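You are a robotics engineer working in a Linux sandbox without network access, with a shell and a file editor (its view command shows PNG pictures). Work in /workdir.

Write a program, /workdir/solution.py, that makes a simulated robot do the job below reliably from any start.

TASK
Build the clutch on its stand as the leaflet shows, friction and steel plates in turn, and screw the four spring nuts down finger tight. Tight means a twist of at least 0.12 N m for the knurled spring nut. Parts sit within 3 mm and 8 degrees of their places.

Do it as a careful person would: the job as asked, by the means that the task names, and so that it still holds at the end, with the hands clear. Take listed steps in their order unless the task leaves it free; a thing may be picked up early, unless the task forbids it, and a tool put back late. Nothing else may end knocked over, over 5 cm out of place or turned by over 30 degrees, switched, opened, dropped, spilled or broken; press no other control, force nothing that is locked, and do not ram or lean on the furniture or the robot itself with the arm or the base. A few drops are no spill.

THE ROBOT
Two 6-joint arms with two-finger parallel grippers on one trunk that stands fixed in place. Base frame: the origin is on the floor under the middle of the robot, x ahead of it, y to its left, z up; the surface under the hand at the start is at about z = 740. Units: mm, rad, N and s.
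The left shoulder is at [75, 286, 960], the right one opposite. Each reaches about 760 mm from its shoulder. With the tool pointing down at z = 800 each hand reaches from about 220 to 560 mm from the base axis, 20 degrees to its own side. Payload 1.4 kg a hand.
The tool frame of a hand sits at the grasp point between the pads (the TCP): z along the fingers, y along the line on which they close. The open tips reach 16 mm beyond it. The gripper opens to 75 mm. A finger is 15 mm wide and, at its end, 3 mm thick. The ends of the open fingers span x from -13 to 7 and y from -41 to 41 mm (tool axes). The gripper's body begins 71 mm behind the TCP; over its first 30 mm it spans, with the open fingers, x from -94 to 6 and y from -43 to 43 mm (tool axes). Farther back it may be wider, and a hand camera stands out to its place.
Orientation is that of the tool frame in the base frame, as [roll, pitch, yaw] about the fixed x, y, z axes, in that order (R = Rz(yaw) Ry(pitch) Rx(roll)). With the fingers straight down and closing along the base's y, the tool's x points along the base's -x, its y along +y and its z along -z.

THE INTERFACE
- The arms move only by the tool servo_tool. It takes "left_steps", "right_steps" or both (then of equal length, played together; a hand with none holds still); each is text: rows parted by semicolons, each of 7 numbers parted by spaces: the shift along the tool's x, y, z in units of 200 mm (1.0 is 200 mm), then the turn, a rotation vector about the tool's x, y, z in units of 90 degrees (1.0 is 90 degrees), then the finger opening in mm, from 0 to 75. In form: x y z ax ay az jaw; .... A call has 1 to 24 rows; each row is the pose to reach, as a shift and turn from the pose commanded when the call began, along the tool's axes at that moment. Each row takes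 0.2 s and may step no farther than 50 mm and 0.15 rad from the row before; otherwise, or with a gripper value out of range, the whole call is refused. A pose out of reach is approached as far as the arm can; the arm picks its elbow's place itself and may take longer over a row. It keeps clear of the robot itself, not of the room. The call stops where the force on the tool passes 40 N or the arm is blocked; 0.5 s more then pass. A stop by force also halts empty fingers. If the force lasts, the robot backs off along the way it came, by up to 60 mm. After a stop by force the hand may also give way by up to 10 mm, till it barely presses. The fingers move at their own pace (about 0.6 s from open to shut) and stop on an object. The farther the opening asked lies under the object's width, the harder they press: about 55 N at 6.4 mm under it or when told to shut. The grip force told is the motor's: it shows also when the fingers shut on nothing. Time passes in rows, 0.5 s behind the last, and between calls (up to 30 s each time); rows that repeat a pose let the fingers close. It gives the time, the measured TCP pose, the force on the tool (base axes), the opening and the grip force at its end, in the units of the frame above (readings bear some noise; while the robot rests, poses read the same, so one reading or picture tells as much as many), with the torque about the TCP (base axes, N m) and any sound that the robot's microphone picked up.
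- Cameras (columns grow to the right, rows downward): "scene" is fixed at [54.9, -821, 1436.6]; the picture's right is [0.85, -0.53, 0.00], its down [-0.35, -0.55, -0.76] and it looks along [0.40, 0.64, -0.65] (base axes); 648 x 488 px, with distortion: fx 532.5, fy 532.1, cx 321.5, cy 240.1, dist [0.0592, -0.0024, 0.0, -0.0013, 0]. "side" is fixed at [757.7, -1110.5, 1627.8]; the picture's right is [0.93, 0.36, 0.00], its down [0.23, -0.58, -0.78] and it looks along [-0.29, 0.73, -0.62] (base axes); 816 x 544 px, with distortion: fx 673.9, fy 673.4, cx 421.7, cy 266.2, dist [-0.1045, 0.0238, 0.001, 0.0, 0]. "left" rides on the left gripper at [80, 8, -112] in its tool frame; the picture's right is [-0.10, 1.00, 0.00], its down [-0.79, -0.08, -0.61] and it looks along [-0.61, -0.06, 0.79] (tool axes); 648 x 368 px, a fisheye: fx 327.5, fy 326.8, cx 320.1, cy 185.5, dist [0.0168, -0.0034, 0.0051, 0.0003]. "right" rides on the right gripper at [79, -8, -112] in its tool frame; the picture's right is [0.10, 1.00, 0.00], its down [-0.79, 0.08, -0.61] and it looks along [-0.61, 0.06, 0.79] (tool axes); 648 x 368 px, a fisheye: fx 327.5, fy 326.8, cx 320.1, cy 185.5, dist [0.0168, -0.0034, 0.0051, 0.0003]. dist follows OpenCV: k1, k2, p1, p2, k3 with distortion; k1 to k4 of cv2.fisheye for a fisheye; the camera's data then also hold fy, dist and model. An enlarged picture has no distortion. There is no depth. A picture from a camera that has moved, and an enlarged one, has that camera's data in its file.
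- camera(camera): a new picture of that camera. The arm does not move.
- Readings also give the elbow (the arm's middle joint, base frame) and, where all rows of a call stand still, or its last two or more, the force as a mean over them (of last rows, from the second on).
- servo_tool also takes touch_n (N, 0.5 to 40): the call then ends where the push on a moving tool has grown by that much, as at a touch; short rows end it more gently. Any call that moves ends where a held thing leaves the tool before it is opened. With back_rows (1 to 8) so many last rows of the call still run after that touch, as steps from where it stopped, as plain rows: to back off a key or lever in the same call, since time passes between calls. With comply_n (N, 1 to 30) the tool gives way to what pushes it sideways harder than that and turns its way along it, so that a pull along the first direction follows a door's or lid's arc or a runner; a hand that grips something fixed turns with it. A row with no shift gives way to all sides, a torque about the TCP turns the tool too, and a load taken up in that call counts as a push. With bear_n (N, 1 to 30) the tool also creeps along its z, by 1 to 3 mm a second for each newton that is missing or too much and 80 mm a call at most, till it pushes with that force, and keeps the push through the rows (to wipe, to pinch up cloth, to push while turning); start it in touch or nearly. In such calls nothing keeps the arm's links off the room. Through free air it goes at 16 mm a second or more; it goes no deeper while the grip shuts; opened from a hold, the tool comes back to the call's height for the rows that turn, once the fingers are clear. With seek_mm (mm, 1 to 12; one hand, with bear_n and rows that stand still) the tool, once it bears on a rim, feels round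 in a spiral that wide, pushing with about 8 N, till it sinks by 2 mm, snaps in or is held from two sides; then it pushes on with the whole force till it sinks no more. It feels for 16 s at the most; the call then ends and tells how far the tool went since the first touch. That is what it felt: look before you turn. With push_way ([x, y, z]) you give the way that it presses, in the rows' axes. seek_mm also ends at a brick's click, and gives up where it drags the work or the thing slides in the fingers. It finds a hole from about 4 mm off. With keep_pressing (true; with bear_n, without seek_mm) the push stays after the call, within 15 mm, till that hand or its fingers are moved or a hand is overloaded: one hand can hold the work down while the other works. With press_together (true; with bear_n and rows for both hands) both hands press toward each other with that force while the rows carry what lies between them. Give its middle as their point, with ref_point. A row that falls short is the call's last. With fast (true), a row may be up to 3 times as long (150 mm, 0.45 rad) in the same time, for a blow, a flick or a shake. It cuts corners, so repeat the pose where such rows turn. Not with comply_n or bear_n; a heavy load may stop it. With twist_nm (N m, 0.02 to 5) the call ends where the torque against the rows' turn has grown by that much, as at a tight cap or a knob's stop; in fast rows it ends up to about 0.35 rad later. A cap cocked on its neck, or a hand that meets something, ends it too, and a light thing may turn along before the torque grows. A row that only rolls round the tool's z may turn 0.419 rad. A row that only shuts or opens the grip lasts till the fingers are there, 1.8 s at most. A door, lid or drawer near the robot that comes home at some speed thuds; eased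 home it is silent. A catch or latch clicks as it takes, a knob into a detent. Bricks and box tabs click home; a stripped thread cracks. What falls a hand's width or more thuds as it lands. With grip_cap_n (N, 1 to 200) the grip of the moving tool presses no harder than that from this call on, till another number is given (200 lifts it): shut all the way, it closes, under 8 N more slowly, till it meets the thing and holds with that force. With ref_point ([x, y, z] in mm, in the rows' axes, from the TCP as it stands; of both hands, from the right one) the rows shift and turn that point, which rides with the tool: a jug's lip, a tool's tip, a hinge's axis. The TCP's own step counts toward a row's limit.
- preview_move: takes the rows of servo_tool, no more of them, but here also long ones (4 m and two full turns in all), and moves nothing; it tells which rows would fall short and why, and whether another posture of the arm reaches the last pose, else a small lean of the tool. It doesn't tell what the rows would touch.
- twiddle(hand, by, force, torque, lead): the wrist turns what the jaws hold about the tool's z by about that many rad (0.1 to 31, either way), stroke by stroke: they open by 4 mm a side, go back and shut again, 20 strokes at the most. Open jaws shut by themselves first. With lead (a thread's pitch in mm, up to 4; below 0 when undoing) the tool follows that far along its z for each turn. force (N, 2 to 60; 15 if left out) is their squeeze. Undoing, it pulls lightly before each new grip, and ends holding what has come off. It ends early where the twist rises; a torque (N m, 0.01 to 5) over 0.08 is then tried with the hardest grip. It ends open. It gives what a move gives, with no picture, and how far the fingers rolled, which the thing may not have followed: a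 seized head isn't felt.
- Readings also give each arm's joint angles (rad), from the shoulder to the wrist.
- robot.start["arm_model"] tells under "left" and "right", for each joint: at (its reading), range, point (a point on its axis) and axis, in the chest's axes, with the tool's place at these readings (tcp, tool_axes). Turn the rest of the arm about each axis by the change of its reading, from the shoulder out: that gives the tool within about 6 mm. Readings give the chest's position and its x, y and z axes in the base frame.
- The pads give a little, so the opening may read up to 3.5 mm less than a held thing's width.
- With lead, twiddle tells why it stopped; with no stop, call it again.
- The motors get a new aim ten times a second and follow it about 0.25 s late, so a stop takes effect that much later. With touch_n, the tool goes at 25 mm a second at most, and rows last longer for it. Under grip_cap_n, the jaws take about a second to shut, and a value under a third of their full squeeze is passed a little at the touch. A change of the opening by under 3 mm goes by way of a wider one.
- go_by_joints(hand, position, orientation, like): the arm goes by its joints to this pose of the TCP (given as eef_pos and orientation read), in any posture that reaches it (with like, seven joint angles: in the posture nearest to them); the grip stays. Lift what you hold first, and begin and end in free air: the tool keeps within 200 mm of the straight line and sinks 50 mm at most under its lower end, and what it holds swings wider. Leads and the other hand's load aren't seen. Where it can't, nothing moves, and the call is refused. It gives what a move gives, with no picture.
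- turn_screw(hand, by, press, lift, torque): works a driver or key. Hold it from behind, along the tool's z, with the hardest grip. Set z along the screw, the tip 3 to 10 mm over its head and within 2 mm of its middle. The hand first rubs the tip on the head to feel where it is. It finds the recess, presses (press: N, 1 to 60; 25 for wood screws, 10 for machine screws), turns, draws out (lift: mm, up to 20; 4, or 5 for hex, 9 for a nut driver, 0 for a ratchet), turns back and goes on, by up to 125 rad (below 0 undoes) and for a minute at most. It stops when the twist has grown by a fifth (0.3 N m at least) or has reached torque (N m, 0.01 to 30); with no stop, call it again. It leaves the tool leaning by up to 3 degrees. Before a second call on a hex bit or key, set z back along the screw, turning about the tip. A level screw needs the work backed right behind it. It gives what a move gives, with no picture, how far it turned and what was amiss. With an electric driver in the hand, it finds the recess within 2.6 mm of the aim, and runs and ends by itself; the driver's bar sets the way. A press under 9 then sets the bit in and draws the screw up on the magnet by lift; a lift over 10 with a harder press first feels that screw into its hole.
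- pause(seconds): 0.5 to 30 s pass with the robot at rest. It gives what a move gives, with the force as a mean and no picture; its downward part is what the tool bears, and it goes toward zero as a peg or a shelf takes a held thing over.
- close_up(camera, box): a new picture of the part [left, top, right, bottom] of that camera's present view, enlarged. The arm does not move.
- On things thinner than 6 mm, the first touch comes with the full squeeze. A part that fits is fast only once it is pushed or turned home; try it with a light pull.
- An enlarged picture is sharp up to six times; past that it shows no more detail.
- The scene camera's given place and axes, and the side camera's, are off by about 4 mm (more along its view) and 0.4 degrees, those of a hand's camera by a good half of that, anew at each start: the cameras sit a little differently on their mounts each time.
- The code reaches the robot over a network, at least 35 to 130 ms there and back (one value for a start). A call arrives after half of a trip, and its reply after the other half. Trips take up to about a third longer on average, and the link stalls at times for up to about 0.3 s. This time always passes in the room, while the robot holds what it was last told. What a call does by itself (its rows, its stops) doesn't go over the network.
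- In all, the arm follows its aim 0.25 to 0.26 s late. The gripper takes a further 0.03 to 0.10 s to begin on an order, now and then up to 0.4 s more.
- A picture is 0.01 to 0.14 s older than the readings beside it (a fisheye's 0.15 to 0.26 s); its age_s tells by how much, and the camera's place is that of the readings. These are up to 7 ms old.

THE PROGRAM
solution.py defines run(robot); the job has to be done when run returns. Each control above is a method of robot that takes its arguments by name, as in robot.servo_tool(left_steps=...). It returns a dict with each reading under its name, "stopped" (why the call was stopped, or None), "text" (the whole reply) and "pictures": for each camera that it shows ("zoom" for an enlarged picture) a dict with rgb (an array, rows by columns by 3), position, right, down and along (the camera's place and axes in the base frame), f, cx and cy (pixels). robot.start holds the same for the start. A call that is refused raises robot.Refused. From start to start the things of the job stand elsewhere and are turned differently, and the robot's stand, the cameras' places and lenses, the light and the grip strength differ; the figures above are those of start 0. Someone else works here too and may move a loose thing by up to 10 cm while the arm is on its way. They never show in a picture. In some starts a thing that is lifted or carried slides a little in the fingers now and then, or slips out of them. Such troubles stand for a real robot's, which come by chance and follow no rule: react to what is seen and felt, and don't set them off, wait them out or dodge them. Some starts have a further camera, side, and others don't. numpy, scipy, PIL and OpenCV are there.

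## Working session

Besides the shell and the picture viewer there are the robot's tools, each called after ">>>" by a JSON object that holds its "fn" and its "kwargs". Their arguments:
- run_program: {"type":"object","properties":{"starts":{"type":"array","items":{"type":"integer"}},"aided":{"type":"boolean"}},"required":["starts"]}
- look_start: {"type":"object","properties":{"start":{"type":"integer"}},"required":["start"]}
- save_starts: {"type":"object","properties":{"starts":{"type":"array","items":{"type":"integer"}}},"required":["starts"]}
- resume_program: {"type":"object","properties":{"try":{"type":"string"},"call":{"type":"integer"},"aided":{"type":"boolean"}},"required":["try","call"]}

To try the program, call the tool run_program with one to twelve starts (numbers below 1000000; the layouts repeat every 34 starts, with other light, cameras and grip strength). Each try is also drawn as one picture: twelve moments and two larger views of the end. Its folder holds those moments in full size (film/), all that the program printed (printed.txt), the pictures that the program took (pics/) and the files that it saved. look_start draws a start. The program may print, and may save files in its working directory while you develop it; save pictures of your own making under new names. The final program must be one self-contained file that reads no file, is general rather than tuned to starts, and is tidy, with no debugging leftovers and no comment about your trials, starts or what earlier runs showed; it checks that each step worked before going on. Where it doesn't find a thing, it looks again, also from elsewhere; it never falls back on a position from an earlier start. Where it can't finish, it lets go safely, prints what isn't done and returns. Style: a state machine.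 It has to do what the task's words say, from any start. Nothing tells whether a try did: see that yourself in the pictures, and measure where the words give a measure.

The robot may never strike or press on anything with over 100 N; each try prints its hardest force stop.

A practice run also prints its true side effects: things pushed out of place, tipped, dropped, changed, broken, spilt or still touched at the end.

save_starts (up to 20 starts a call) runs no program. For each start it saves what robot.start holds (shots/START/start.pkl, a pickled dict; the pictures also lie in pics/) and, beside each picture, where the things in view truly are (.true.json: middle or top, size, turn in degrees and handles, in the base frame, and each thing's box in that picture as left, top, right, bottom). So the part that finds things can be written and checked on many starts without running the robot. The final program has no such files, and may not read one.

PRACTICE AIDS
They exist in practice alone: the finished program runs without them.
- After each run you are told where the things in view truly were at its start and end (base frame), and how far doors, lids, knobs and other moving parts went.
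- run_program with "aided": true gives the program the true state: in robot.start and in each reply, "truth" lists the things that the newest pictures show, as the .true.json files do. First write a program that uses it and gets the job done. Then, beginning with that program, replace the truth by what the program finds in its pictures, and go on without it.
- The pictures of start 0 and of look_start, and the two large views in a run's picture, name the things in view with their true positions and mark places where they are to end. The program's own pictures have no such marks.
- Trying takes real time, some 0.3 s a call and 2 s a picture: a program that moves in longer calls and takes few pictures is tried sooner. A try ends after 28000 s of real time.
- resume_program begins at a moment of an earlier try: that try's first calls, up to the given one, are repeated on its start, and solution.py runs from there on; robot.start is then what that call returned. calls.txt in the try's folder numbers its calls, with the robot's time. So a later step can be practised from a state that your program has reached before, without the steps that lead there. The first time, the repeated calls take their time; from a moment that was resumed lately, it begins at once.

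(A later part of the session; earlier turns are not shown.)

>>> {"fn": "run_program", "kwargs": {"starts": [112,113,114,115,116,117,118,119,120,121,122,123]}}

```text
start 112: the program ran to its end; ended at 2057 s after 1104 calls; force stops 0; side effects: none; picture: runs/047_start112/film.png
truly, at the start (base frame, mm): bronze bush middle [390.0, -218.0, 759.0], turned -5.0 degrees; clutch basket middle [457.0, 55.0, 764.0], turned -90.0 degrees; thrust washer middle [413.0, -48.0, 758.0], turned -90.0 degrees; clutch hub middle [433.0, -381.0, 776.0], turned 167.0 degrees; friction plate middle [613.0, 55.0, 758.0], turned -90.0 degrees; steel plate middle [613.0, -520.0, 758.0], turned -90.0 degrees; friction plate middle [613.0, 200.0, 758.0], turned -90.0 degrees; steel plate middle [457.0, -520.0, 758.0], turned -90.0 degrees; friction plate middle [457.0, 200.0, 758.0], turned -90.0 degrees; pressure plate middle [633.0, -390.0, 759.0], turned 16.0 degrees; release bearing middle [686.0, -57.0, 754.0], turned 19.0 degrees; clutch spring middle [532.0, -43.0, 760.0], turned -128.0 degrees; clutch spring middle [341.0, 71.0, 750.0], turned 81.0 degrees; clutch spring middle [424.0, -298.0, 760.0], turned 180.0 degrees; clutch spring middle [448.0, -184.0, 760.0], turned 140.0 degrees; lifter pin middle [341.0, -84.0, 750.0], turned 1.0 degrees
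truly, at the end (base frame, mm): bronze bush middle [600.0, -160.0, 785.0], turned 0.0 degrees; clutch basket middle [600.0, -160.0, 790.0], turned -122.0 degrees; thrust washer middle [601.0, -160.0, 795.0], turned -99.0 degrees; clutch hub middle [600.0, -160.0, 812.0], turned -93.0 degrees; friction plate middle [600.0, -160.0, 795.0], turned -121.0 degrees; steel plate middle [600.0, -160.0, 797.0], turned -2.0 degrees; friction plate middle [600.0, -160.0, 799.0], turned 104.0 degrees; steel plate middle [600.0, -160.0, 792.0], turned -2.0 degrees; friction plate middle [600.0, -160.0, 790.0], turned -166.0 degrees; pressure plate middle [600.0, -160.0, 809.0], turned -2.0 degrees; release bearing middle [600.0, -160.0, 817.0], turned -5.0 degrees; clutch spring middle [581.0, -178.0, 818.0], turned -151.0 degrees; clutch spring middle [618.0, -179.0, 818.0], turned 29.0 degrees; clutch spring middle [620.0, -142.0, 818.0], turned -147.0 degrees; clutch spring middle [583.0, -140.0, 818.0], turned 168.0 degrees; lifter pin middle [600.0, -160.0, 820.0], turned -2.0 degrees
The clutch is built and its four nuts are tight.

start 113: the program ran to its end; ended at 1869 s after 1025 calls; force stops 0; side effects: none; picture: runs/047_start113/film.png
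truly, at the start (base frame, mm): bronze bush middle [261.0, -213.0, 749.0], turned -131.0 degrees; clutch basket middle [357.0, 155.0, 764.0], turned -90.0 degrees; thrust washer middle [313.0, 52.0, 758.0], turned -90.0 degrees; clutch hub middle [355.0, -249.0, 776.0], turned 170.0 degrees; friction plate middle [513.0, 155.0, 758.0], turned -90.0 degrees; steel plate middle [513.0, -420.0, 758.0], turned -90.0 degrees; friction plate middle [513.0, 300.0, 758.0], turned -90.0 degrees; steel plate middle [357.0, -420.0, 758.0], turned -90.0 degrees; friction plate middle [357.0, 300.0, 758.0], turned -90.0 degrees; pressure plate middle [513.0, -275.0, 759.0], turned -90.0 degrees; release bearing middle [376.0, 70.0, 754.0], turned -178.0 degrees; clutch spring middle [380.0, -145.0, 760.0], turned -122.0 degrees; clutch spring middle [246.0, -172.0, 750.0], turned -111.0 degrees; clutch spring middle [435.0, -177.0, 760.0], turned 2.0 degrees; clutch spring middle [306.0, -7.0, 760.0], turned 24.0 degrees; lifter pin middle [401.0, -27.0, 760.0], turned -23.0 degrees
truly, at the end (base frame, mm): bronze bush middle [500.0, -60.0, 785.0], turned -31.0 degrees; clutch basket middle [500.0, -60.0, 790.0], turned -126.0 degrees; thrust washer middle [500.0, -59.0, 795.0], turned -133.0 degrees; clutch hub middle [501.0, -59.0, 812.0], turned 176.0 degrees; friction plate middle [500.0, -60.0, 790.0], turned -81.0 degrees; steel plate middle [501.0, -59.0, 792.0], turned -5.0 degrees; friction plate middle [501.0, -60.0, 799.0], turned -171.0 degrees; steel plate middle [501.0, -60.0, 797.0], turned -5.0 degrees; friction plate middle [500.0, -60.0, 795.0], turned 99.0 degrees; pressure plate middle [501.0, -59.0, 809.0], turned -94.0 degrees; release bearing middle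 [501.0, -59.0, 817.0], turned -176.0 degrees; clutch spring middle [520.0, -42.0, 818.0], turned -148.0 degrees; clutch spring middle [518.0, -79.0, 818.0], turned -171.0 degrees; clutch spring middle [481.0, -77.0, 818.0], turned 14.0 degrees; clutch spring middle [483.0, -40.0, 818.0], turned 20.0 degrees; lifter pin middle [501.0, -59.0, 820.0], turned -24.0 degrees
The clutch is built and its four nuts are tight.

start 114: the program ran to its end; ended at 2139 s after 1142 calls; force stops 0; side effects: none; picture: runs/047_start114/film.png
truly, at the start (base frame, mm): bronze bush middle [551.0, -36.0, 759.0], turned -116.0 degrees; clutch basket middle [359.0, 64.0, 764.0], turned -98.0 degrees; thrust washer middle [363.0, -48.0, 758.0], turned -90.0 degrees; clutch hub middle [407.0, -375.0, 776.0], turned -90.0 degrees; friction plate middle [563.0, 55.0, 758.0], turned -90.0 degrees; steel plate middle [563.0, -520.0, 758.0], turned -90.0 degrees; friction plate middle [563.0, 200.0, 758.0], turned -90.0 degrees; steel plate middle [407.0, -520.0, 758.0], turned -90.0 degrees; friction plate middle [407.0, 200.0, 758.0], turned -90.0 degrees; pressure plate middle [586.0, -403.0, 759.0], turned 88.0 degrees; release bearing middle [621.0, -256.0, 754.0], turned -104.0 degrees; clutch spring middle [605.0, -64.0, 760.0], turned 22.0 degrees; clutch spring middle [457.0, -60.0, 760.0], turned 18.0 degrees; clutch spring middle [301.0, -252.0, 750.0], turned -16.0 degrees; clutch spring middle [418.0, -257.0, 760.0], turned 29.0 degrees; lifter pin middle [337.0, -170.0, 760.0], turned -67.0 degrees
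truly, at the end (base frame, mm): bronze bush middle [551.0, -160.0, 785.0], turned -137.0 degrees; clutch basket middle [550.0, -160.0, 790.0], turned -140.0 degrees; thrust washer middle [550.0, -160.0, 795.0], turned -95.0 degrees; clutch hub middle [550.0, -160.0, 812.0], turned -4.0 degrees; friction plate middle [551.0, -160.0, 795.0], turned -95.0 degrees; steel plate middle [551.0, -160.0, 797.0], turned -5.0 degrees; friction plate middle [550.0, -160.0, 799.0], turned -5.0 degrees; steel plate middle [551.0, -160.0, 792.0], turned -5.0 degrees; friction plate middle [550.0, -160.0, 790.0], turned 175.0 degrees; pressure plate middle [551.0, -160.0, 809.0], turned 85.0 degrees; release bearing middle [551.0, -160.0, 817.0], turned -91.0 degrees; clutch spring middle [567.0, -180.0, 818.0], turned 1.0 degrees; clutch spring middle [531.0, -177.0, 818.0], turned -2.0 degrees; clutch spring middle [570.0, -143.0, 818.0], turned -50.0 degrees; clutch spring middle [534.0, -140.0, 818.0], turned 29.0 degrees; lifter pin middle [551.0, -160.0, 820.0], turned -61.0 degrees
Pick: the spring is not where it was
Pick: stopped in row 1 (right hand): the held thing left the tool; the commanded pose is now the measured one
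The clutch is built and its four nuts are tight.

start 115: the program ran to its end; ended at 5186 s after 2422 calls; force stops 0; side effects: none; picture: runs/047_start115/film.png
truly, at the start (base frame, mm): bronze bush middle [251.0, 219.0, 752.0], turned -93.0 degrees; clutch basket middle [357.0, 155.0, 764.0], turned -90.0 degrees; thrust washer middle [313.0, 52.0, 758.0], turned -90.0 degrees; clutch hub middle [357.0, -275.0, 776.0], turned -90.0 degrees; friction plate middle [513.0, 155.0, 758.0], turned -90.0 degrees; steel plate middle [513.0, -420.0, 758.0], turned -90.0 degrees; friction plate middle [513.0, 300.0, 758.0], turned -90.0 degrees; steel plate middle [357.0, -420.0, 758.0], turned -90.0 degrees; friction plate middle [357.0, 300.0, 758.0], turned -90.0 degrees; pressure plate middle [525.0, -278.0, 759.0], turned 37.0 degrees; release bearing middle [542.0, -172.0, 754.0], turned 84.0 degrees; clutch spring middle [324.0, -126.0, 760.0], turned -43.0 degrees; clutch spring middle [263.0, -66.0, 750.0], turned -133.0 degrees; clutch spring middle [418.0, -201.0, 760.0], turned 75.0 degrees; clutch spring middle [444.0, 63.0, 760.0], turned -131.0 degrees; lifter pin middle [357.0, -26.0, 760.0], turned 147.0 degrees
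truly, at the end (base frame, mm): bronze bush middle [501.0, -58.0, 785.0], turned 83.0 degrees; clutch basket middle [501.0, -58.0, 790.0], turned -136.0 degrees; thrust washer middle [501.0, -57.0, 795.0], turned -56.0 degrees; clutch hub middle [500.0, -57.0, 812.0], turned -90.0 degrees; friction plate middle [501.0, -58.0, 790.0], turned -91.0 degrees; steel plate middle [500.0, -57.0, 797.0], turned -2.0 degrees; friction plate middle [501.0, -58.0, 799.0], turned -91.0 degrees; steel plate middle [501.0, -57.0, 792.0], turned -2.0 degrees; friction plate middle [501.0, -58.0, 795.0], turned -136.0 degrees; pressure plate middle [467.0, -140.0, 787.0], turned -5.0 degrees; release bearing middle [501.0, -57.0, 809.0], turned 135.0 degrees; clutch spring middle [482.0, -76.0, 813.0], turned -1.0 degrees; clutch spring middle [519.0, -39.0, 813.0], turned -113.0 degrees; clutch spring middle [519.0, -76.0, 813.0], turned 91.0 degrees; clutch spring middle [482.0, -38.0, 813.0], turned -156.0 degrees; lifter pin middle [357.0, -25.0, 760.0], turned 147.0 degrees
Pick: stopped in row 5 (left hand): the held thing left the tool; the commanded pose is now the measured one
Fit: stopped in row 7 (right hand): the held thing left the tool; the commanded pose is now the measured one
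Check: the pressure plate is not seated
Pick: the pressure plate is not where it was
Pick: the fingers do not get down beside the release bearing
Fit: the spring nut does not go in
Fit: the spring nut does not go in
Fit: the spring nut does not go in
Pick: the fingers do not get down beside the spring nut
Fit: the spring nut does not go in
Check: the spring nut is not seated
Fit: the spring nut does not come to rest over its place
Check: the spring nut is not seated
Fit: the spring nut does not come to rest over its place
Not fitted: spring nut, spring nut, spring nut, spring nut, lifter pin.

start 116: the program ran to its end; ended at 1914 s after 1009 calls; force stops 0; side effects: none; picture: runs/047_start116/film.png
truly, at the start (base frame, mm): bronze bush middle [255.0, -251.0, 749.0], turned 144.0 degrees; clutch basket middle [357.0, 55.0, 764.0], turned -90.0 degrees; thrust washer middle [313.0, -48.0, 758.0], turned -90.0 degrees; clutch hub middle [334.0, -378.0, 776.0], turned 93.0 degrees; friction plate middle [513.0, 55.0, 758.0], turned -90.0 degrees; steel plate middle [513.0, -520.0, 758.0], turned -90.0 degrees; friction plate middle [513.0, 200.0, 758.0], turned -90.0 degrees; steel plate middle [357.0, -520.0, 758.0], turned -90.0 degrees; friction plate middle [357.0, 200.0, 758.0], turned -90.0 degrees; pressure plate middle [496.0, -393.0, 759.0], turned -68.0 degrees; release bearing middle [286.0, -180.0, 754.0], turned -10.0 degrees; clutch spring middle [256.0, -305.0, 750.0], turned 87.0 degrees; clutch spring middle [551.0, -28.0, 760.0], turned 147.0 degrees; clutch spring middle [352.0, -42.0, 760.0], turned -108.0 degrees; clutch spring middle [471.0, -307.0, 760.0], turned -176.0 degrees; lifter pin middle [414.0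, -290.0, 760.0], turned -146.0 degrees
truly, at the end (base frame, mm): bronze bush middle [500.0, -160.0, 785.0], turned 171.0 degrees; clutch basket middle [500.0, -160.0, 790.0], turned -123.0 degrees; thrust washer middle [500.0, -160.0, 795.0], turned -104.0 degrees; clutch hub middle [500.0, -160.0, 812.0], turned 176.0 degrees; friction plate middle [501.0, -160.0, 795.0], turned 147.0 degrees; steel plate middle [500.0, -160.0, 797.0], turned -4.0 degrees; friction plate middle [501.0, -161.0, 799.0], turned -123.0 degrees; steel plate middle [500.0, -160.0, 792.0], turned -4.0 degrees; friction plate middle [501.0, -160.0, 790.0], turned 147.0 degrees; pressure plate middle [499.0, -160.0, 809.0], turned -93.0 degrees; release bearing middle [500.0, -161.0, 817.0], turned -12.0 degrees; clutch spring middle [517.0, -180.0, 818.0], turned -143.0 degrees; clutch spring middle [520.0, -143.0, 818.0], turned 101.0 degrees; clutch spring middle [480.0, -177.0, 818.0], turned -142.0 degrees; clutch spring middle [483.0, -141.0, 818.0], turned -170.0 degrees; lifter pin middle [500.0, -161.0, 820.0], turned -116.0 degrees
The clutch is built and its four nuts are tight.

start 117: the program ran to its end; ended at 2118 s after 1128 calls; force stops 0; side effects: none; picture: runs/047_start117/film.png
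truly, at the start (base frame, mm): bronze bush middle [298.0, -149.0, 749.0], turned -41.0 degrees; clutch basket middle [407.0, 5.0, 764.0], turned -90.0 degrees; thrust washer middle [363.0, -98.0, 758.0], turned -90.0 degrees; clutch hub middle [413.0, -449.0, 776.0], turned 11.0 degrees; friction plate middle [563.0, 5.0, 758.0], turned -90.0 degrees; steel plate middle [563.0, -570.0, 758.0], turned -90.0 degrees; friction plate middle [563.0, 150.0, 758.0], turned -90.0 degrees; steel plate middle [407.0, -570.0, 758.0], turned -90.0 degrees; friction plate middle [407.0, 150.0, 758.0], turned -90.0 degrees; pressure plate middle [581.0, -369.0, 759.0], turned -29.0 degrees; release bearing middle [316.0, -291.0, 750.0], turned -145.0 degrees; clutch spring middle [385.0, -187.0, 760.0], turned 167.0 degrees; clutch spring middle [307.0, -467.0, 750.0], turned -55.0 degrees; clutch spring middle [380.0, -366.0, 760.0], turned -168.0 degrees; clutch spring middle [401.0, -331.0, 760.0], turned 114.0 degrees; lifter pin middle [430.0, -163.0, 760.0], turned -158.0 degrees
truly, at the end (base frame, mm): bronze bush middle [550.0, -210.0, 785.0], turned -74.0 degrees; clutch basket middle [550.0, -210.0, 790.0], turned -125.0 degrees; thrust washer middle [551.0, -209.0, 795.0], turned -80.0 degrees; clutch hub middle [551.0, -210.0, 812.0], turned 86.0 degrees; friction plate middle [550.0, -210.0, 795.0], turned -125.0 degrees; steel plate middle [551.0, -210.0, 797.0], turned -5.0 degrees; friction plate middle [550.0, -210.0, 799.0], turned -80.0 degrees; steel plate middle [551.0, -210.0, 792.0], turned -5.0 degrees; friction plate middle [550.0, -209.0, 790.0], turned -170.0 degrees; pressure plate middle [551.0, -210.0, 809.0], turned -5.0 degrees; release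 bearing middle [551.0, -210.0, 817.0], turned -179.0 degrees; clutch spring middle [534.0, -190.0, 818.0], turned 151.0 degrees; clutch spring middle [568.0, -230.0, 818.0], turned -67.0 degrees; clutch spring middle [531.0, -227.0, 818.0], turned -141.0 degrees; clutch spring middle [570.0, -192.0, 818.0], turned 116.0 degrees; lifter pin middle [551.0, -210.0, 820.0], turned -129.0 degrees
Pick: stopped in row 1 (right hand): the held thing left the tool; the commanded pose is now the measured one
Fit: stopped in row 9 (right hand): the held thing left the tool; the commanded pose is now the measured one
Check: the release bearing is not to be seen in its place
The clutch is built and its four nuts are tight.

start 118: the program ran to its end; ended at 2223 s after 1172 calls; force stops 0; side effects: none; picture: runs/047_start118/film.png
truly, at the start (base frame, mm): bronze bush middle [500.0, -140.0, 759.0], turned -66.0 degrees; clutch basket middle [407.0, 205.0, 764.0], turned -90.0 degrees; thrust washer middle [363.0, 102.0, 758.0], turned -90.0 degrees; clutch hub middle [407.0, -225.0, 776.0], turned -90.0 degrees; friction plate middle [563.0, 205.0, 758.0], turned -90.0 degrees; steel plate middle [563.0, -370.0, 758.0], turned -90.0 degrees; friction plate middle [563.0, 350.0, 758.0], turned -90.0 degrees; steel plate middle [407.0, -370.0, 758.0], turned -90.0 degrees; friction plate middle [407.0, 350.0, 758.0], turned -90.0 degrees; pressure plate middle [563.0, -225.0, 759.0], turned -90.0 degrees; release bearing middle [640.0, -137.0, 754.0], turned 30.0 degrees; clutch spring middle [305.0, -22.0, 750.0], turned 58.0 degrees; clutch spring middle [547.0, -151.0, 760.0], turned -160.0 degrees; clutch spring middle [316.0, 42.0,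 750.0], turned 89.0 degrees; clutch spring middle [644.0, -242.0, 760.0], turned -38.0 degrees; lifter pin middle [298.0, 88.0, 750.0], turned -110.0 degrees
truly, at the end (base frame, mm): bronze bush middle [550.0, -10.0, 785.0], turned -47.0 degrees; clutch basket middle [551.0, -10.0, 790.0], turned -124.0 degrees; thrust washer middle [551.0, -9.0, 795.0], turned -153.0 degrees; clutch hub middle [551.0, -9.0, 812.0], turned -95.0 degrees; friction plate middle [551.0, -10.0, 790.0], turned -79.0 degrees; steel plate middle [551.0, -10.0, 792.0], turned -4.0 degrees; friction plate middle [551.0, -10.0, 799.0], turned -169.0 degrees; steel plate middle [551.0, -10.0, 797.0], turned -154.0 degrees; friction plate middle [551.0, -10.0, 795.0], turned 101.0 degrees; pressure plate middle [551.0, -10.0, 809.0], turned -94.0 degrees; release bearing middle [551.0, -10.0, 817.0], turned 52.0 degrees; clutch spring middle [533.0, 11.0, 818.0], turned 10.0 degrees; clutch spring middle [531.0, -27.0, 818.0], turned -175.0 degrees; clutch spring middle [570.0, 7.0, 818.0], turned 81.0 degrees; clutch spring middle [567.0, -29.0, 818.0], turned -14.0 degrees; lifter pin middle [550.0, -10.0, 820.0], turned -138.0 degrees
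Fit: the basket is not to be seen in the hand
Pick: stopped in row 5 (right hand): the held thing left the tool; the commanded pose is now the measured one
Fit: stopped in row 8 (right hand): the held thing left the tool; the commanded pose is now the measured one
Pick: the steel plate is not where it was
Pick: the steel plate is not where it was
The clutch is built and its four nuts are tight.

start 119: the program ran to its end; ended at 2129 s after 1128 calls; force stops 0; side effects: none; picture: runs/047_start119/film.png
truly, at the start (base frame, mm): bronze bush middle [314.0, -212.0, 753.0], turned -72.0 degrees; clutch basket middle [407.0, 105.0, 764.0], turned -90.0 degrees; thrust washer middle [363.0, 2.0, 758.0], turned -90.0 degrees; clutch hub middle [407.0, -325.0, 776.0], turned -90.0 degrees; friction plate middle [563.0, 105.0, 758.0], turned -90.0 degrees; steel plate middle [563.0, -470.0, 758.0], turned -90.0 degrees; friction plate middle [563.0, 250.0, 758.0], turned -90.0 degrees; steel plate middle [407.0, -470.0, 758.0], turned -90.0 degrees; friction plate middle [407.0, 250.0, 758.0], turned -90.0 degrees; pressure plate middle [542.0, -329.0, 759.0], turned -15.0 degrees; release bearing middle [321.0, -323.0, 752.0], turned 7.0 degrees; clutch spring middle [640.0, 116.0, 760.0], turned -99.0 degrees; clutch spring middle [667.0, -237.0, 747.0], turned -91.0 degrees; clutch spring middle [417.0, -191.0, 760.0], turned 85.0 degrees; clutch spring middle [494.0, 7.0, 760.0], turned -107.0 degrees; lifter pin middle [359.0, -141.0, 760.0], turned 92.0 degrees
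truly, at the end (base frame, mm): bronze bush middle [550.0, -110.0, 785.0], turned -106.0 degrees; clutch basket middle [550.0, -110.0, 790.0], turned -123.0 degrees; thrust washer middle [550.0, -109.0, 795.0], turned -150.0 degrees; clutch hub middle [551.0, -110.0, 812.0], turned -4.0 degrees; friction plate middle [550.0, -110.0, 795.0], turned -78.0 degrees; steel plate middle [551.0, -110.0, 797.0], turned -3.0 degrees; friction plate middle [550.0, -110.0, 799.0], turned 147.0 degrees; steel plate middle [551.0, -110.0, 792.0], turned -3.0 degrees; friction plate middle [550.0, -110.0, 790.0], turned -168.0 degrees; pressure plate middle [550.0, -110.0, 809.0], turned -4.0 degrees; release bearing middle [550.0, -110.0, 817.0], turned -1.0 degrees; clutch spring middle [570.0, -92.0, 818.0], turned -120.0 degrees; clutch spring middle [567.0, -130.0, 818.0], turned -88.0 degrees; clutch spring middle [533.0, -90.0, 818.0], turned 102.0 degrees; clutch spring middle [530.0, -128.0, 818.0], turned -128.0 degrees; lifter pin middle [550.0, -110.0, 820.0], turned 103.0 degrees
Pick: the basket is not where it was
Fit: the spring nut does not go in
The clutch is built and its four nuts are tight.

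start 120: the program ran to its end; ended at 1963 s after 1017 calls; force stops 0; side effects: none; picture: runs/047_start120/film.png
truly, at the start (base frame, mm): bronze bush middle [259.0, 88.0, 749.0], turned 158.0 degrees; clutch basket middle [357.0, 55.0, 764.0], turned -90.0 degrees; thrust washer middle [313.0, -48.0, 758.0], turned -90.0 degrees; clutch hub middle [357.0, -375.0, 776.0], turned -90.0 degrees; friction plate middle [513.0, 55.0, 758.0], turned -90.0 degrees; steel plate middle [513.0, -520.0, 758.0], turned -90.0 degrees; friction plate middle [513.0, 200.0, 758.0], turned -90.0 degrees; steel plate middle [357.0, -520.0, 758.0], turned -90.0 degrees; friction plate middle [357.0, 200.0, 758.0], turned -90.0 degrees; pressure plate middle [521.0, -331.0, 759.0], turned 138.0 degrees; release bearing middle [248.0, -183.0, 744.0], turned -155.0 degrees; clutch spring middle [283.0, -309.0, 760.0], turned 83.0 degrees; clutch spring middle [257.0, -18.0, 747.0], turned 89.0 degrees; clutch spring middle [402.0, -153.0, 760.0], turned -37.0 degrees; clutch spring middle [290.0, -176.0, 760.0], turned 14.0 degrees; lifter pin middle [416.0, -87.0, 760.0], turned -14.0 degrees
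truly, at the end (base frame, mm): bronze bush middle [500.0, -160.0, 785.0], turned 11.0 degrees; clutch basket middle [500.0, -160.0, 790.0], turned -124.0 degrees; thrust washer middle [500.0, -160.0, 795.0], turned -152.0 degrees; clutch hub middle [500.0, -160.0, 812.0], turned -4.0 degrees; friction plate middle [500.0, -160.0, 795.0], turned -79.0 degrees; steel plate middle [500.0, -160.0, 797.0], turned -3.0 degrees; friction plate middle [500.0, -160.0, 799.0], turned -168.0 degrees; steel plate middle [500.0, -160.0, 792.0], turned -4.0 degrees; friction plate middle [500.0, -160.0, 790.0], turned -169.0 degrees; pressure plate middle [500.0, -160.0, 809.0], turned 176.0 degrees; release bearing middle [500.0, -160.0, 817.0], turned 156.0 degrees; clutch spring middle [517.0, -180.0, 818.0], turned 51.0 degrees; clutch spring middle [519.0, -142.0, 818.0], turned 125.0 degrees; clutch spring middle [480.0, -177.0, 818.0], turned -100.0 degrees; clutch spring middle [482.0, -140.0, 818.0], turned 14.0 degrees; lifter pin middle [500.0, -160.0, 820.0], turned -15.0 degrees
Pick: the fingers do not get down beside the release bearing
The clutch is built and its four nuts are tight.

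start 121: the program ran to its end; ended at 1986 s after 1090 calls; force stops 0; side effects: none; picture: runs/047_start121/film.png
truly, at the start (base frame, mm): bronze bush middle [611.0, -47.0, 752.0], turned 91.0 degrees; clutch basket middle [357.0, 105.0, 764.0], turned -90.0 degrees; thrust washer middle [313.0, 2.0, 758.0], turned -90.0 degrees; clutch hub middle [357.0, -325.0, 776.0], turned -90.0 degrees; friction plate middle [513.0, 105.0, 758.0], turned -90.0 degrees; steel plate middle [513.0, -470.0, 758.0], turned -90.0 degrees; friction plate middle [513.0, 250.0, 758.0], turned -90.0 degrees; steel plate middle [357.0, -470.0, 758.0], turned -90.0 degrees; friction plate middle [357.0, 250.0, 758.0], turned -90.0 degrees; pressure plate middle [489.0, -313.0, 759.0], turned -4.0 degrees; release bearing middle [249.0, -301.0, 744.0], turned -68.0 degrees; clutch spring middle [610.0, 133.0, 750.0], turned 130.0 degrees; clutch spring middle [280.0, -354.0, 760.0], turned -13.0 degrees; clutch spring middle [405.0, -153.0, 760.0], turned -128.0 degrees; clutch spring middle [241.0, -176.0, 750.0], turned 34.0 degrees; lifter pin middle [531.0, -216.0, 760.0], turned -58.0 degrees
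truly, at the end (base frame, mm): bronze bush middle [500.0, -110.0, 785.0], turned 135.0 degrees; clutch basket middle [500.0, -110.0, 790.0], turned -140.0 degrees; thrust washer middle [500.0, -110.0, 795.0], turned -147.0 degrees; clutch hub middle [500.0, -110.0, 812.0], turned -4.0 degrees; friction plate middle [501.0, -110.0, 795.0], turned 175.0 degrees; steel plate middle [500.0, -110.0, 797.0], turned -33.0 degrees; friction plate middle [500.0, -110.0, 799.0], turned 175.0 degrees; steel plate middle [501.0, -109.0, 792.0], turned -3.0 degrees; friction plate middle [500.0, -110.0, 790.0], turned 175.0 degrees; pressure plate middle [500.0, -110.0, 809.0], turned -4.0 degrees; release bearing middle [500.0, -110.0, 817.0], turned 67.0 degrees; clutch spring middle [520.0, -92.0, 818.0], turned 98.0 degrees; clutch spring middle [481.0, -127.0, 818.0], turned 52.0 degrees; clutch spring middle [482.0, -90.0, 818.0], turned -155.0 degrees; clutch spring middle [518.0, -130.0, 818.0], turned -58.0 degrees; lifter pin middle [500.0, -110.0, 820.0], turned -32.0 degrees
Fit: the spring nut does not go in
The clutch is built and its four nuts are tight.

start 122: the program ran to its end; ended at 2020 s after 1097 calls; force stops 0; side effects: none; picture: runs/047_start122/film.png
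truly, at the start (base frame, mm): bronze bush middle [355.0, -343.0, 752.0], turned -92.0 degrees; clutch basket middle [457.0, -45.0, 764.0], turned -90.0 degrees; thrust washer middle [413.0, -148.0, 758.0], turned -90.0 degrees; clutch hub middle [392.0, -479.0, 776.0], turned 38.0 degrees; friction plate middle [613.0, -45.0, 758.0], turned -90.0 degrees; steel plate middle [613.0, -620.0, 758.0], turned -90.0 degrees; friction plate middle [613.0, 100.0, 758.0], turned -90.0 degrees; steel plate middle [457.0, -620.0, 758.0], turned -90.0 degrees; friction plate middle [457.0, 100.0, 758.0], turned -90.0 degrees; pressure plate middle [594.0, -443.0, 759.0], turned -58.0 degrees; release bearing middle [424.0, -710.0, 750.0], turned -156.0 degrees; clutch spring middle [432.0, -224.0, 760.0], turned -67.0 degrees; clutch spring middle [578.0, -347.0, 760.0], turned -124.0 degrees; clutch spring middle [365.0, -11.0, 750.0], turned 74.0 degrees; clutch spring middle [387.0, -250.0, 760.0], turned -61.0 degrees; lifter pin middle [458.0, -144.0, 760.0], turned 9.0 degrees
truly, at the end (base frame, mm): bronze bush middle [600.0, -260.0, 785.0], turned 43.0 degrees; clutch basket middle [600.0, -260.0, 790.0], turned -124.0 degrees; thrust washer middle [601.0, -260.0, 795.0], turned -110.0 degrees; clutch hub middle [601.0, -260.0, 812.0], turned 86.0 degrees; friction plate middle [600.0, -260.0, 795.0], turned -79.0 degrees; steel plate middle [601.0, -260.0, 797.0], turned -4.0 degrees; friction plate middle [600.0, -260.0, 799.0], turned -124.0 degrees; steel plate middle [600.0, -261.0, 792.0], turned -34.0 degrees; friction plate middle [600.0, -260.0, 790.0], turned -79.0 degrees; pressure plate middle [600.0, -260.0, 809.0], turned -3.0 degrees; release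 bearing middle [601.0, -260.0, 817.0], turned -71.0 degrees; clutch spring middle [583.0, -240.0, 818.0], turned -83.0 degrees; clutch spring middle [581.0, -278.0, 818.0], turned -96.0 degrees; clutch spring middle [617.0, -280.0, 818.0], turned 106.0 degrees; clutch spring middle [620.0, -242.0, 818.0], turned -78.0 degrees; lifter pin middle [600.0, -260.0, 820.0], turned 38.0 degrees
Pick: stopped in row 1 (right hand): the held thing left the tool; the commanded pose is now the measured one
The clutch is built and its four nuts are tight.

start 123: the program ran to its end; ended at 1920 s after 990 calls; force stops 0; side effects: none; picture: runs/047_start123/film.png
truly, at the start (base frame, mm): bronze bush middle [610.0, 38.0, 752.0], turned -88.0 degrees; clutch basket middle [357.0, 55.0, 764.0], turned -90.0 degrees; thrust washer middle [313.0, -48.0, 758.0], turned -90.0 degrees; clutch hub middle [343.0, -382.0, 776.0], turned -25.0 degrees; friction plate middle [513.0, 55.0, 758.0], turned -90.0 degrees; steel plate middle [513.0, -520.0, 758.0], turned -90.0 degrees; friction plate middle [513.0, 200.0, 758.0], turned -90.0 degrees; steel plate middle [357.0, -520.0, 758.0], turned -90.0 degrees; friction plate middle [357.0, 200.0, 758.0], turned -90.0 degrees; pressure plate middle [504.0, -329.0, 759.0], turned -4.0 degrees; release bearing middle [547.0, -423.0, 754.0], turned 117.0 degrees; clutch spring middle [589.0, -37.0, 760.0], turned 53.0 degrees; clutch spring middle [390.0, -233.0, 760.0], turned -24.0 degrees; clutch spring middle [539.0, -256.0, 760.0], turned -95.0 degrees; clutch spring middle [450.0, -40.0, 760.0], turned 35.0 degrees; lifter pin middle [243.0, -59.0, 750.0], turned -149.0 degrees
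truly, at the end (base frame, mm): bronze bush middle [500.0, -159.0, 785.0], turned -5.0 degrees; clutch basket middle [500.0, -160.0, 790.0], turned -125.0 degrees; thrust washer middle [500.0, -159.0, 795.0], turned -155.0 degrees; clutch hub middle [500.0, -160.0, 812.0], turned -4.0 degrees; friction plate middle [500.0, -160.0, 795.0], turned -80.0 degrees; steel plate middle [501.0, -160.0, 797.0], turned -3.0 degrees; friction plate middle [500.0, -160.0, 799.0], turned -170.0 degrees; steel plate middle [500.0, -160.0, 792.0], turned -3.0 degrees; friction plate middle [500.0, -160.0, 790.0], turned -170.0 degrees; pressure plate middle [500.0, -160.0, 809.0], turned -3.0 degrees; release bearing middle [500.0, -160.0, 817.0], turned -177.0 degrees; clutch spring middle [519.0, -142.0, 818.0], turned 74.0 degrees; clutch spring middle [517.0, -180.0, 818.0], turned -4.0 degrees; clutch spring middle [480.0, -177.0, 818.0], turned -84.0 degrees; clutch spring middle [482.0, -140.0, 818.0], turned 8.0 degrees; lifter pin middle [500.0, -160.0, 820.0], turned 165.0 degrees
Fit: stopped in row 9 (right hand): the held thing left the tool; the commanded pose is now the measured one
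Check: the spring is not to be seen in its place
The clutch is built and its four nuts are tight.
```

```bash
cd /workdir && md5sum solution.py exp/solution_047.py && ls runs/047_start115 runs/047_start115/film && for s in 112 113 114 115 116 117 118 119 120 121 122 123; do echo $s $(grep -c -i "torque grew" runs/047_start$s/calls.txt) $(grep -c "twist_nm" runs/047_start$s/calls.txt); done; tail -3 runs/047_start123/calls.txt | cut -c1-300
```

```text
6a3e6730a2f8a62a9ed92b55f4c51e60  solution.py
6a3e6730a2f8a62a9ed92b55f4c51e60  exp/solution_047.py
runs/047_start115:
calls.txt
film
film.png
pics
printed.txt
solution.py

runs/047_start115/film:
00_0s.png
01_76s.png
02_210s.png
03_524s.png
04_891s.png
05_1246s.png
06_1712s.png
07_2357s.png
08_3073s.png
09_3803s.png
10_4454s.png
11_5186s.png
112 0 0
113 0 0
114 0 0
115 0 0
116 0 0
117 0 0
118 0 0
119 0 0
120 0 0
121 0 0
122 0 0
123 0 0
988 1915.4 s close_up
989 1919.0 s servo_tool
990 1920.1 s servo_tool
```

View /workdir/runs/047_start115/film.png

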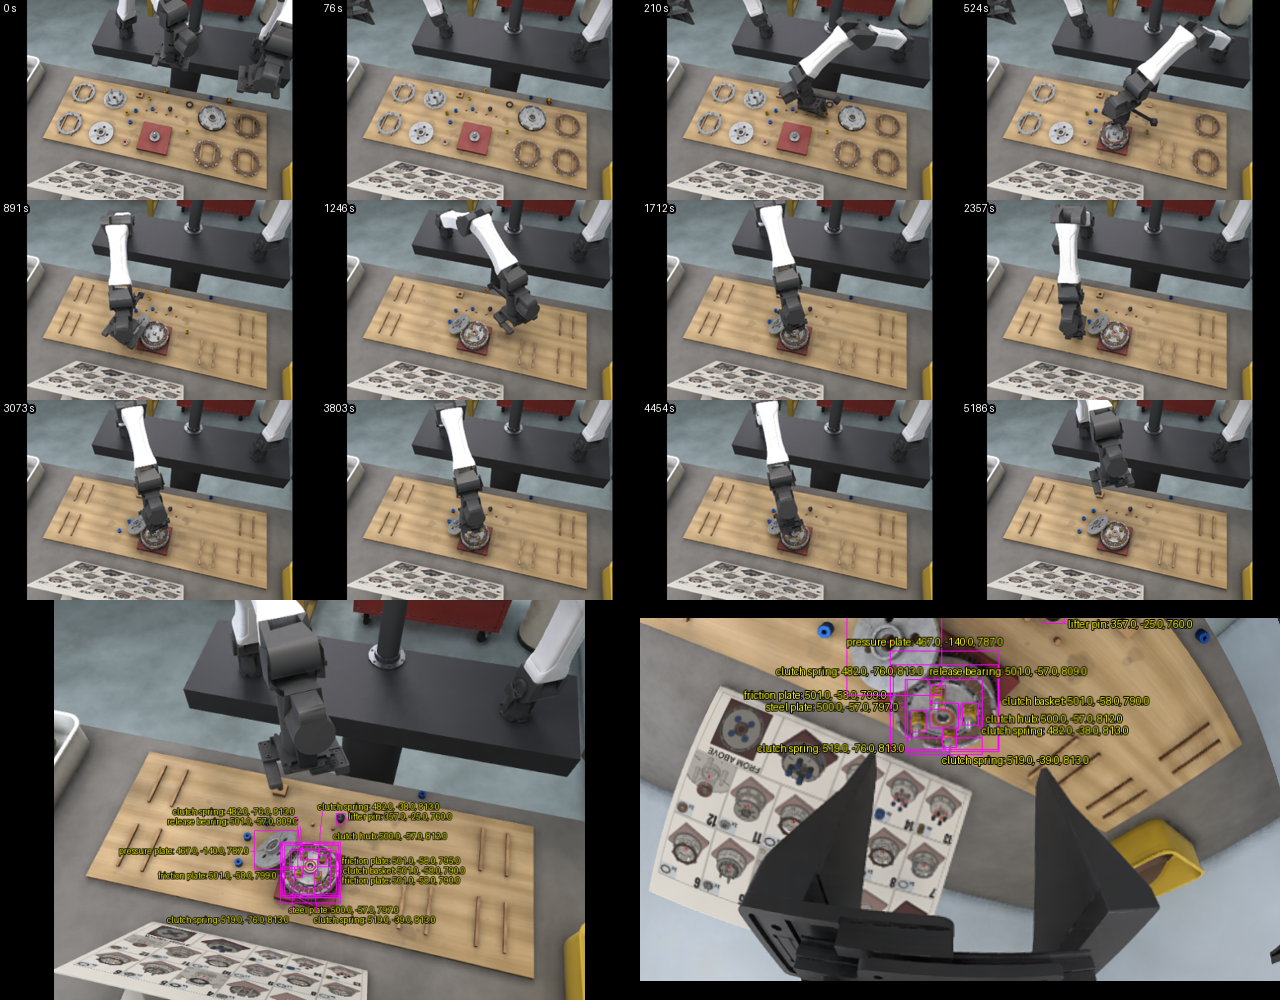

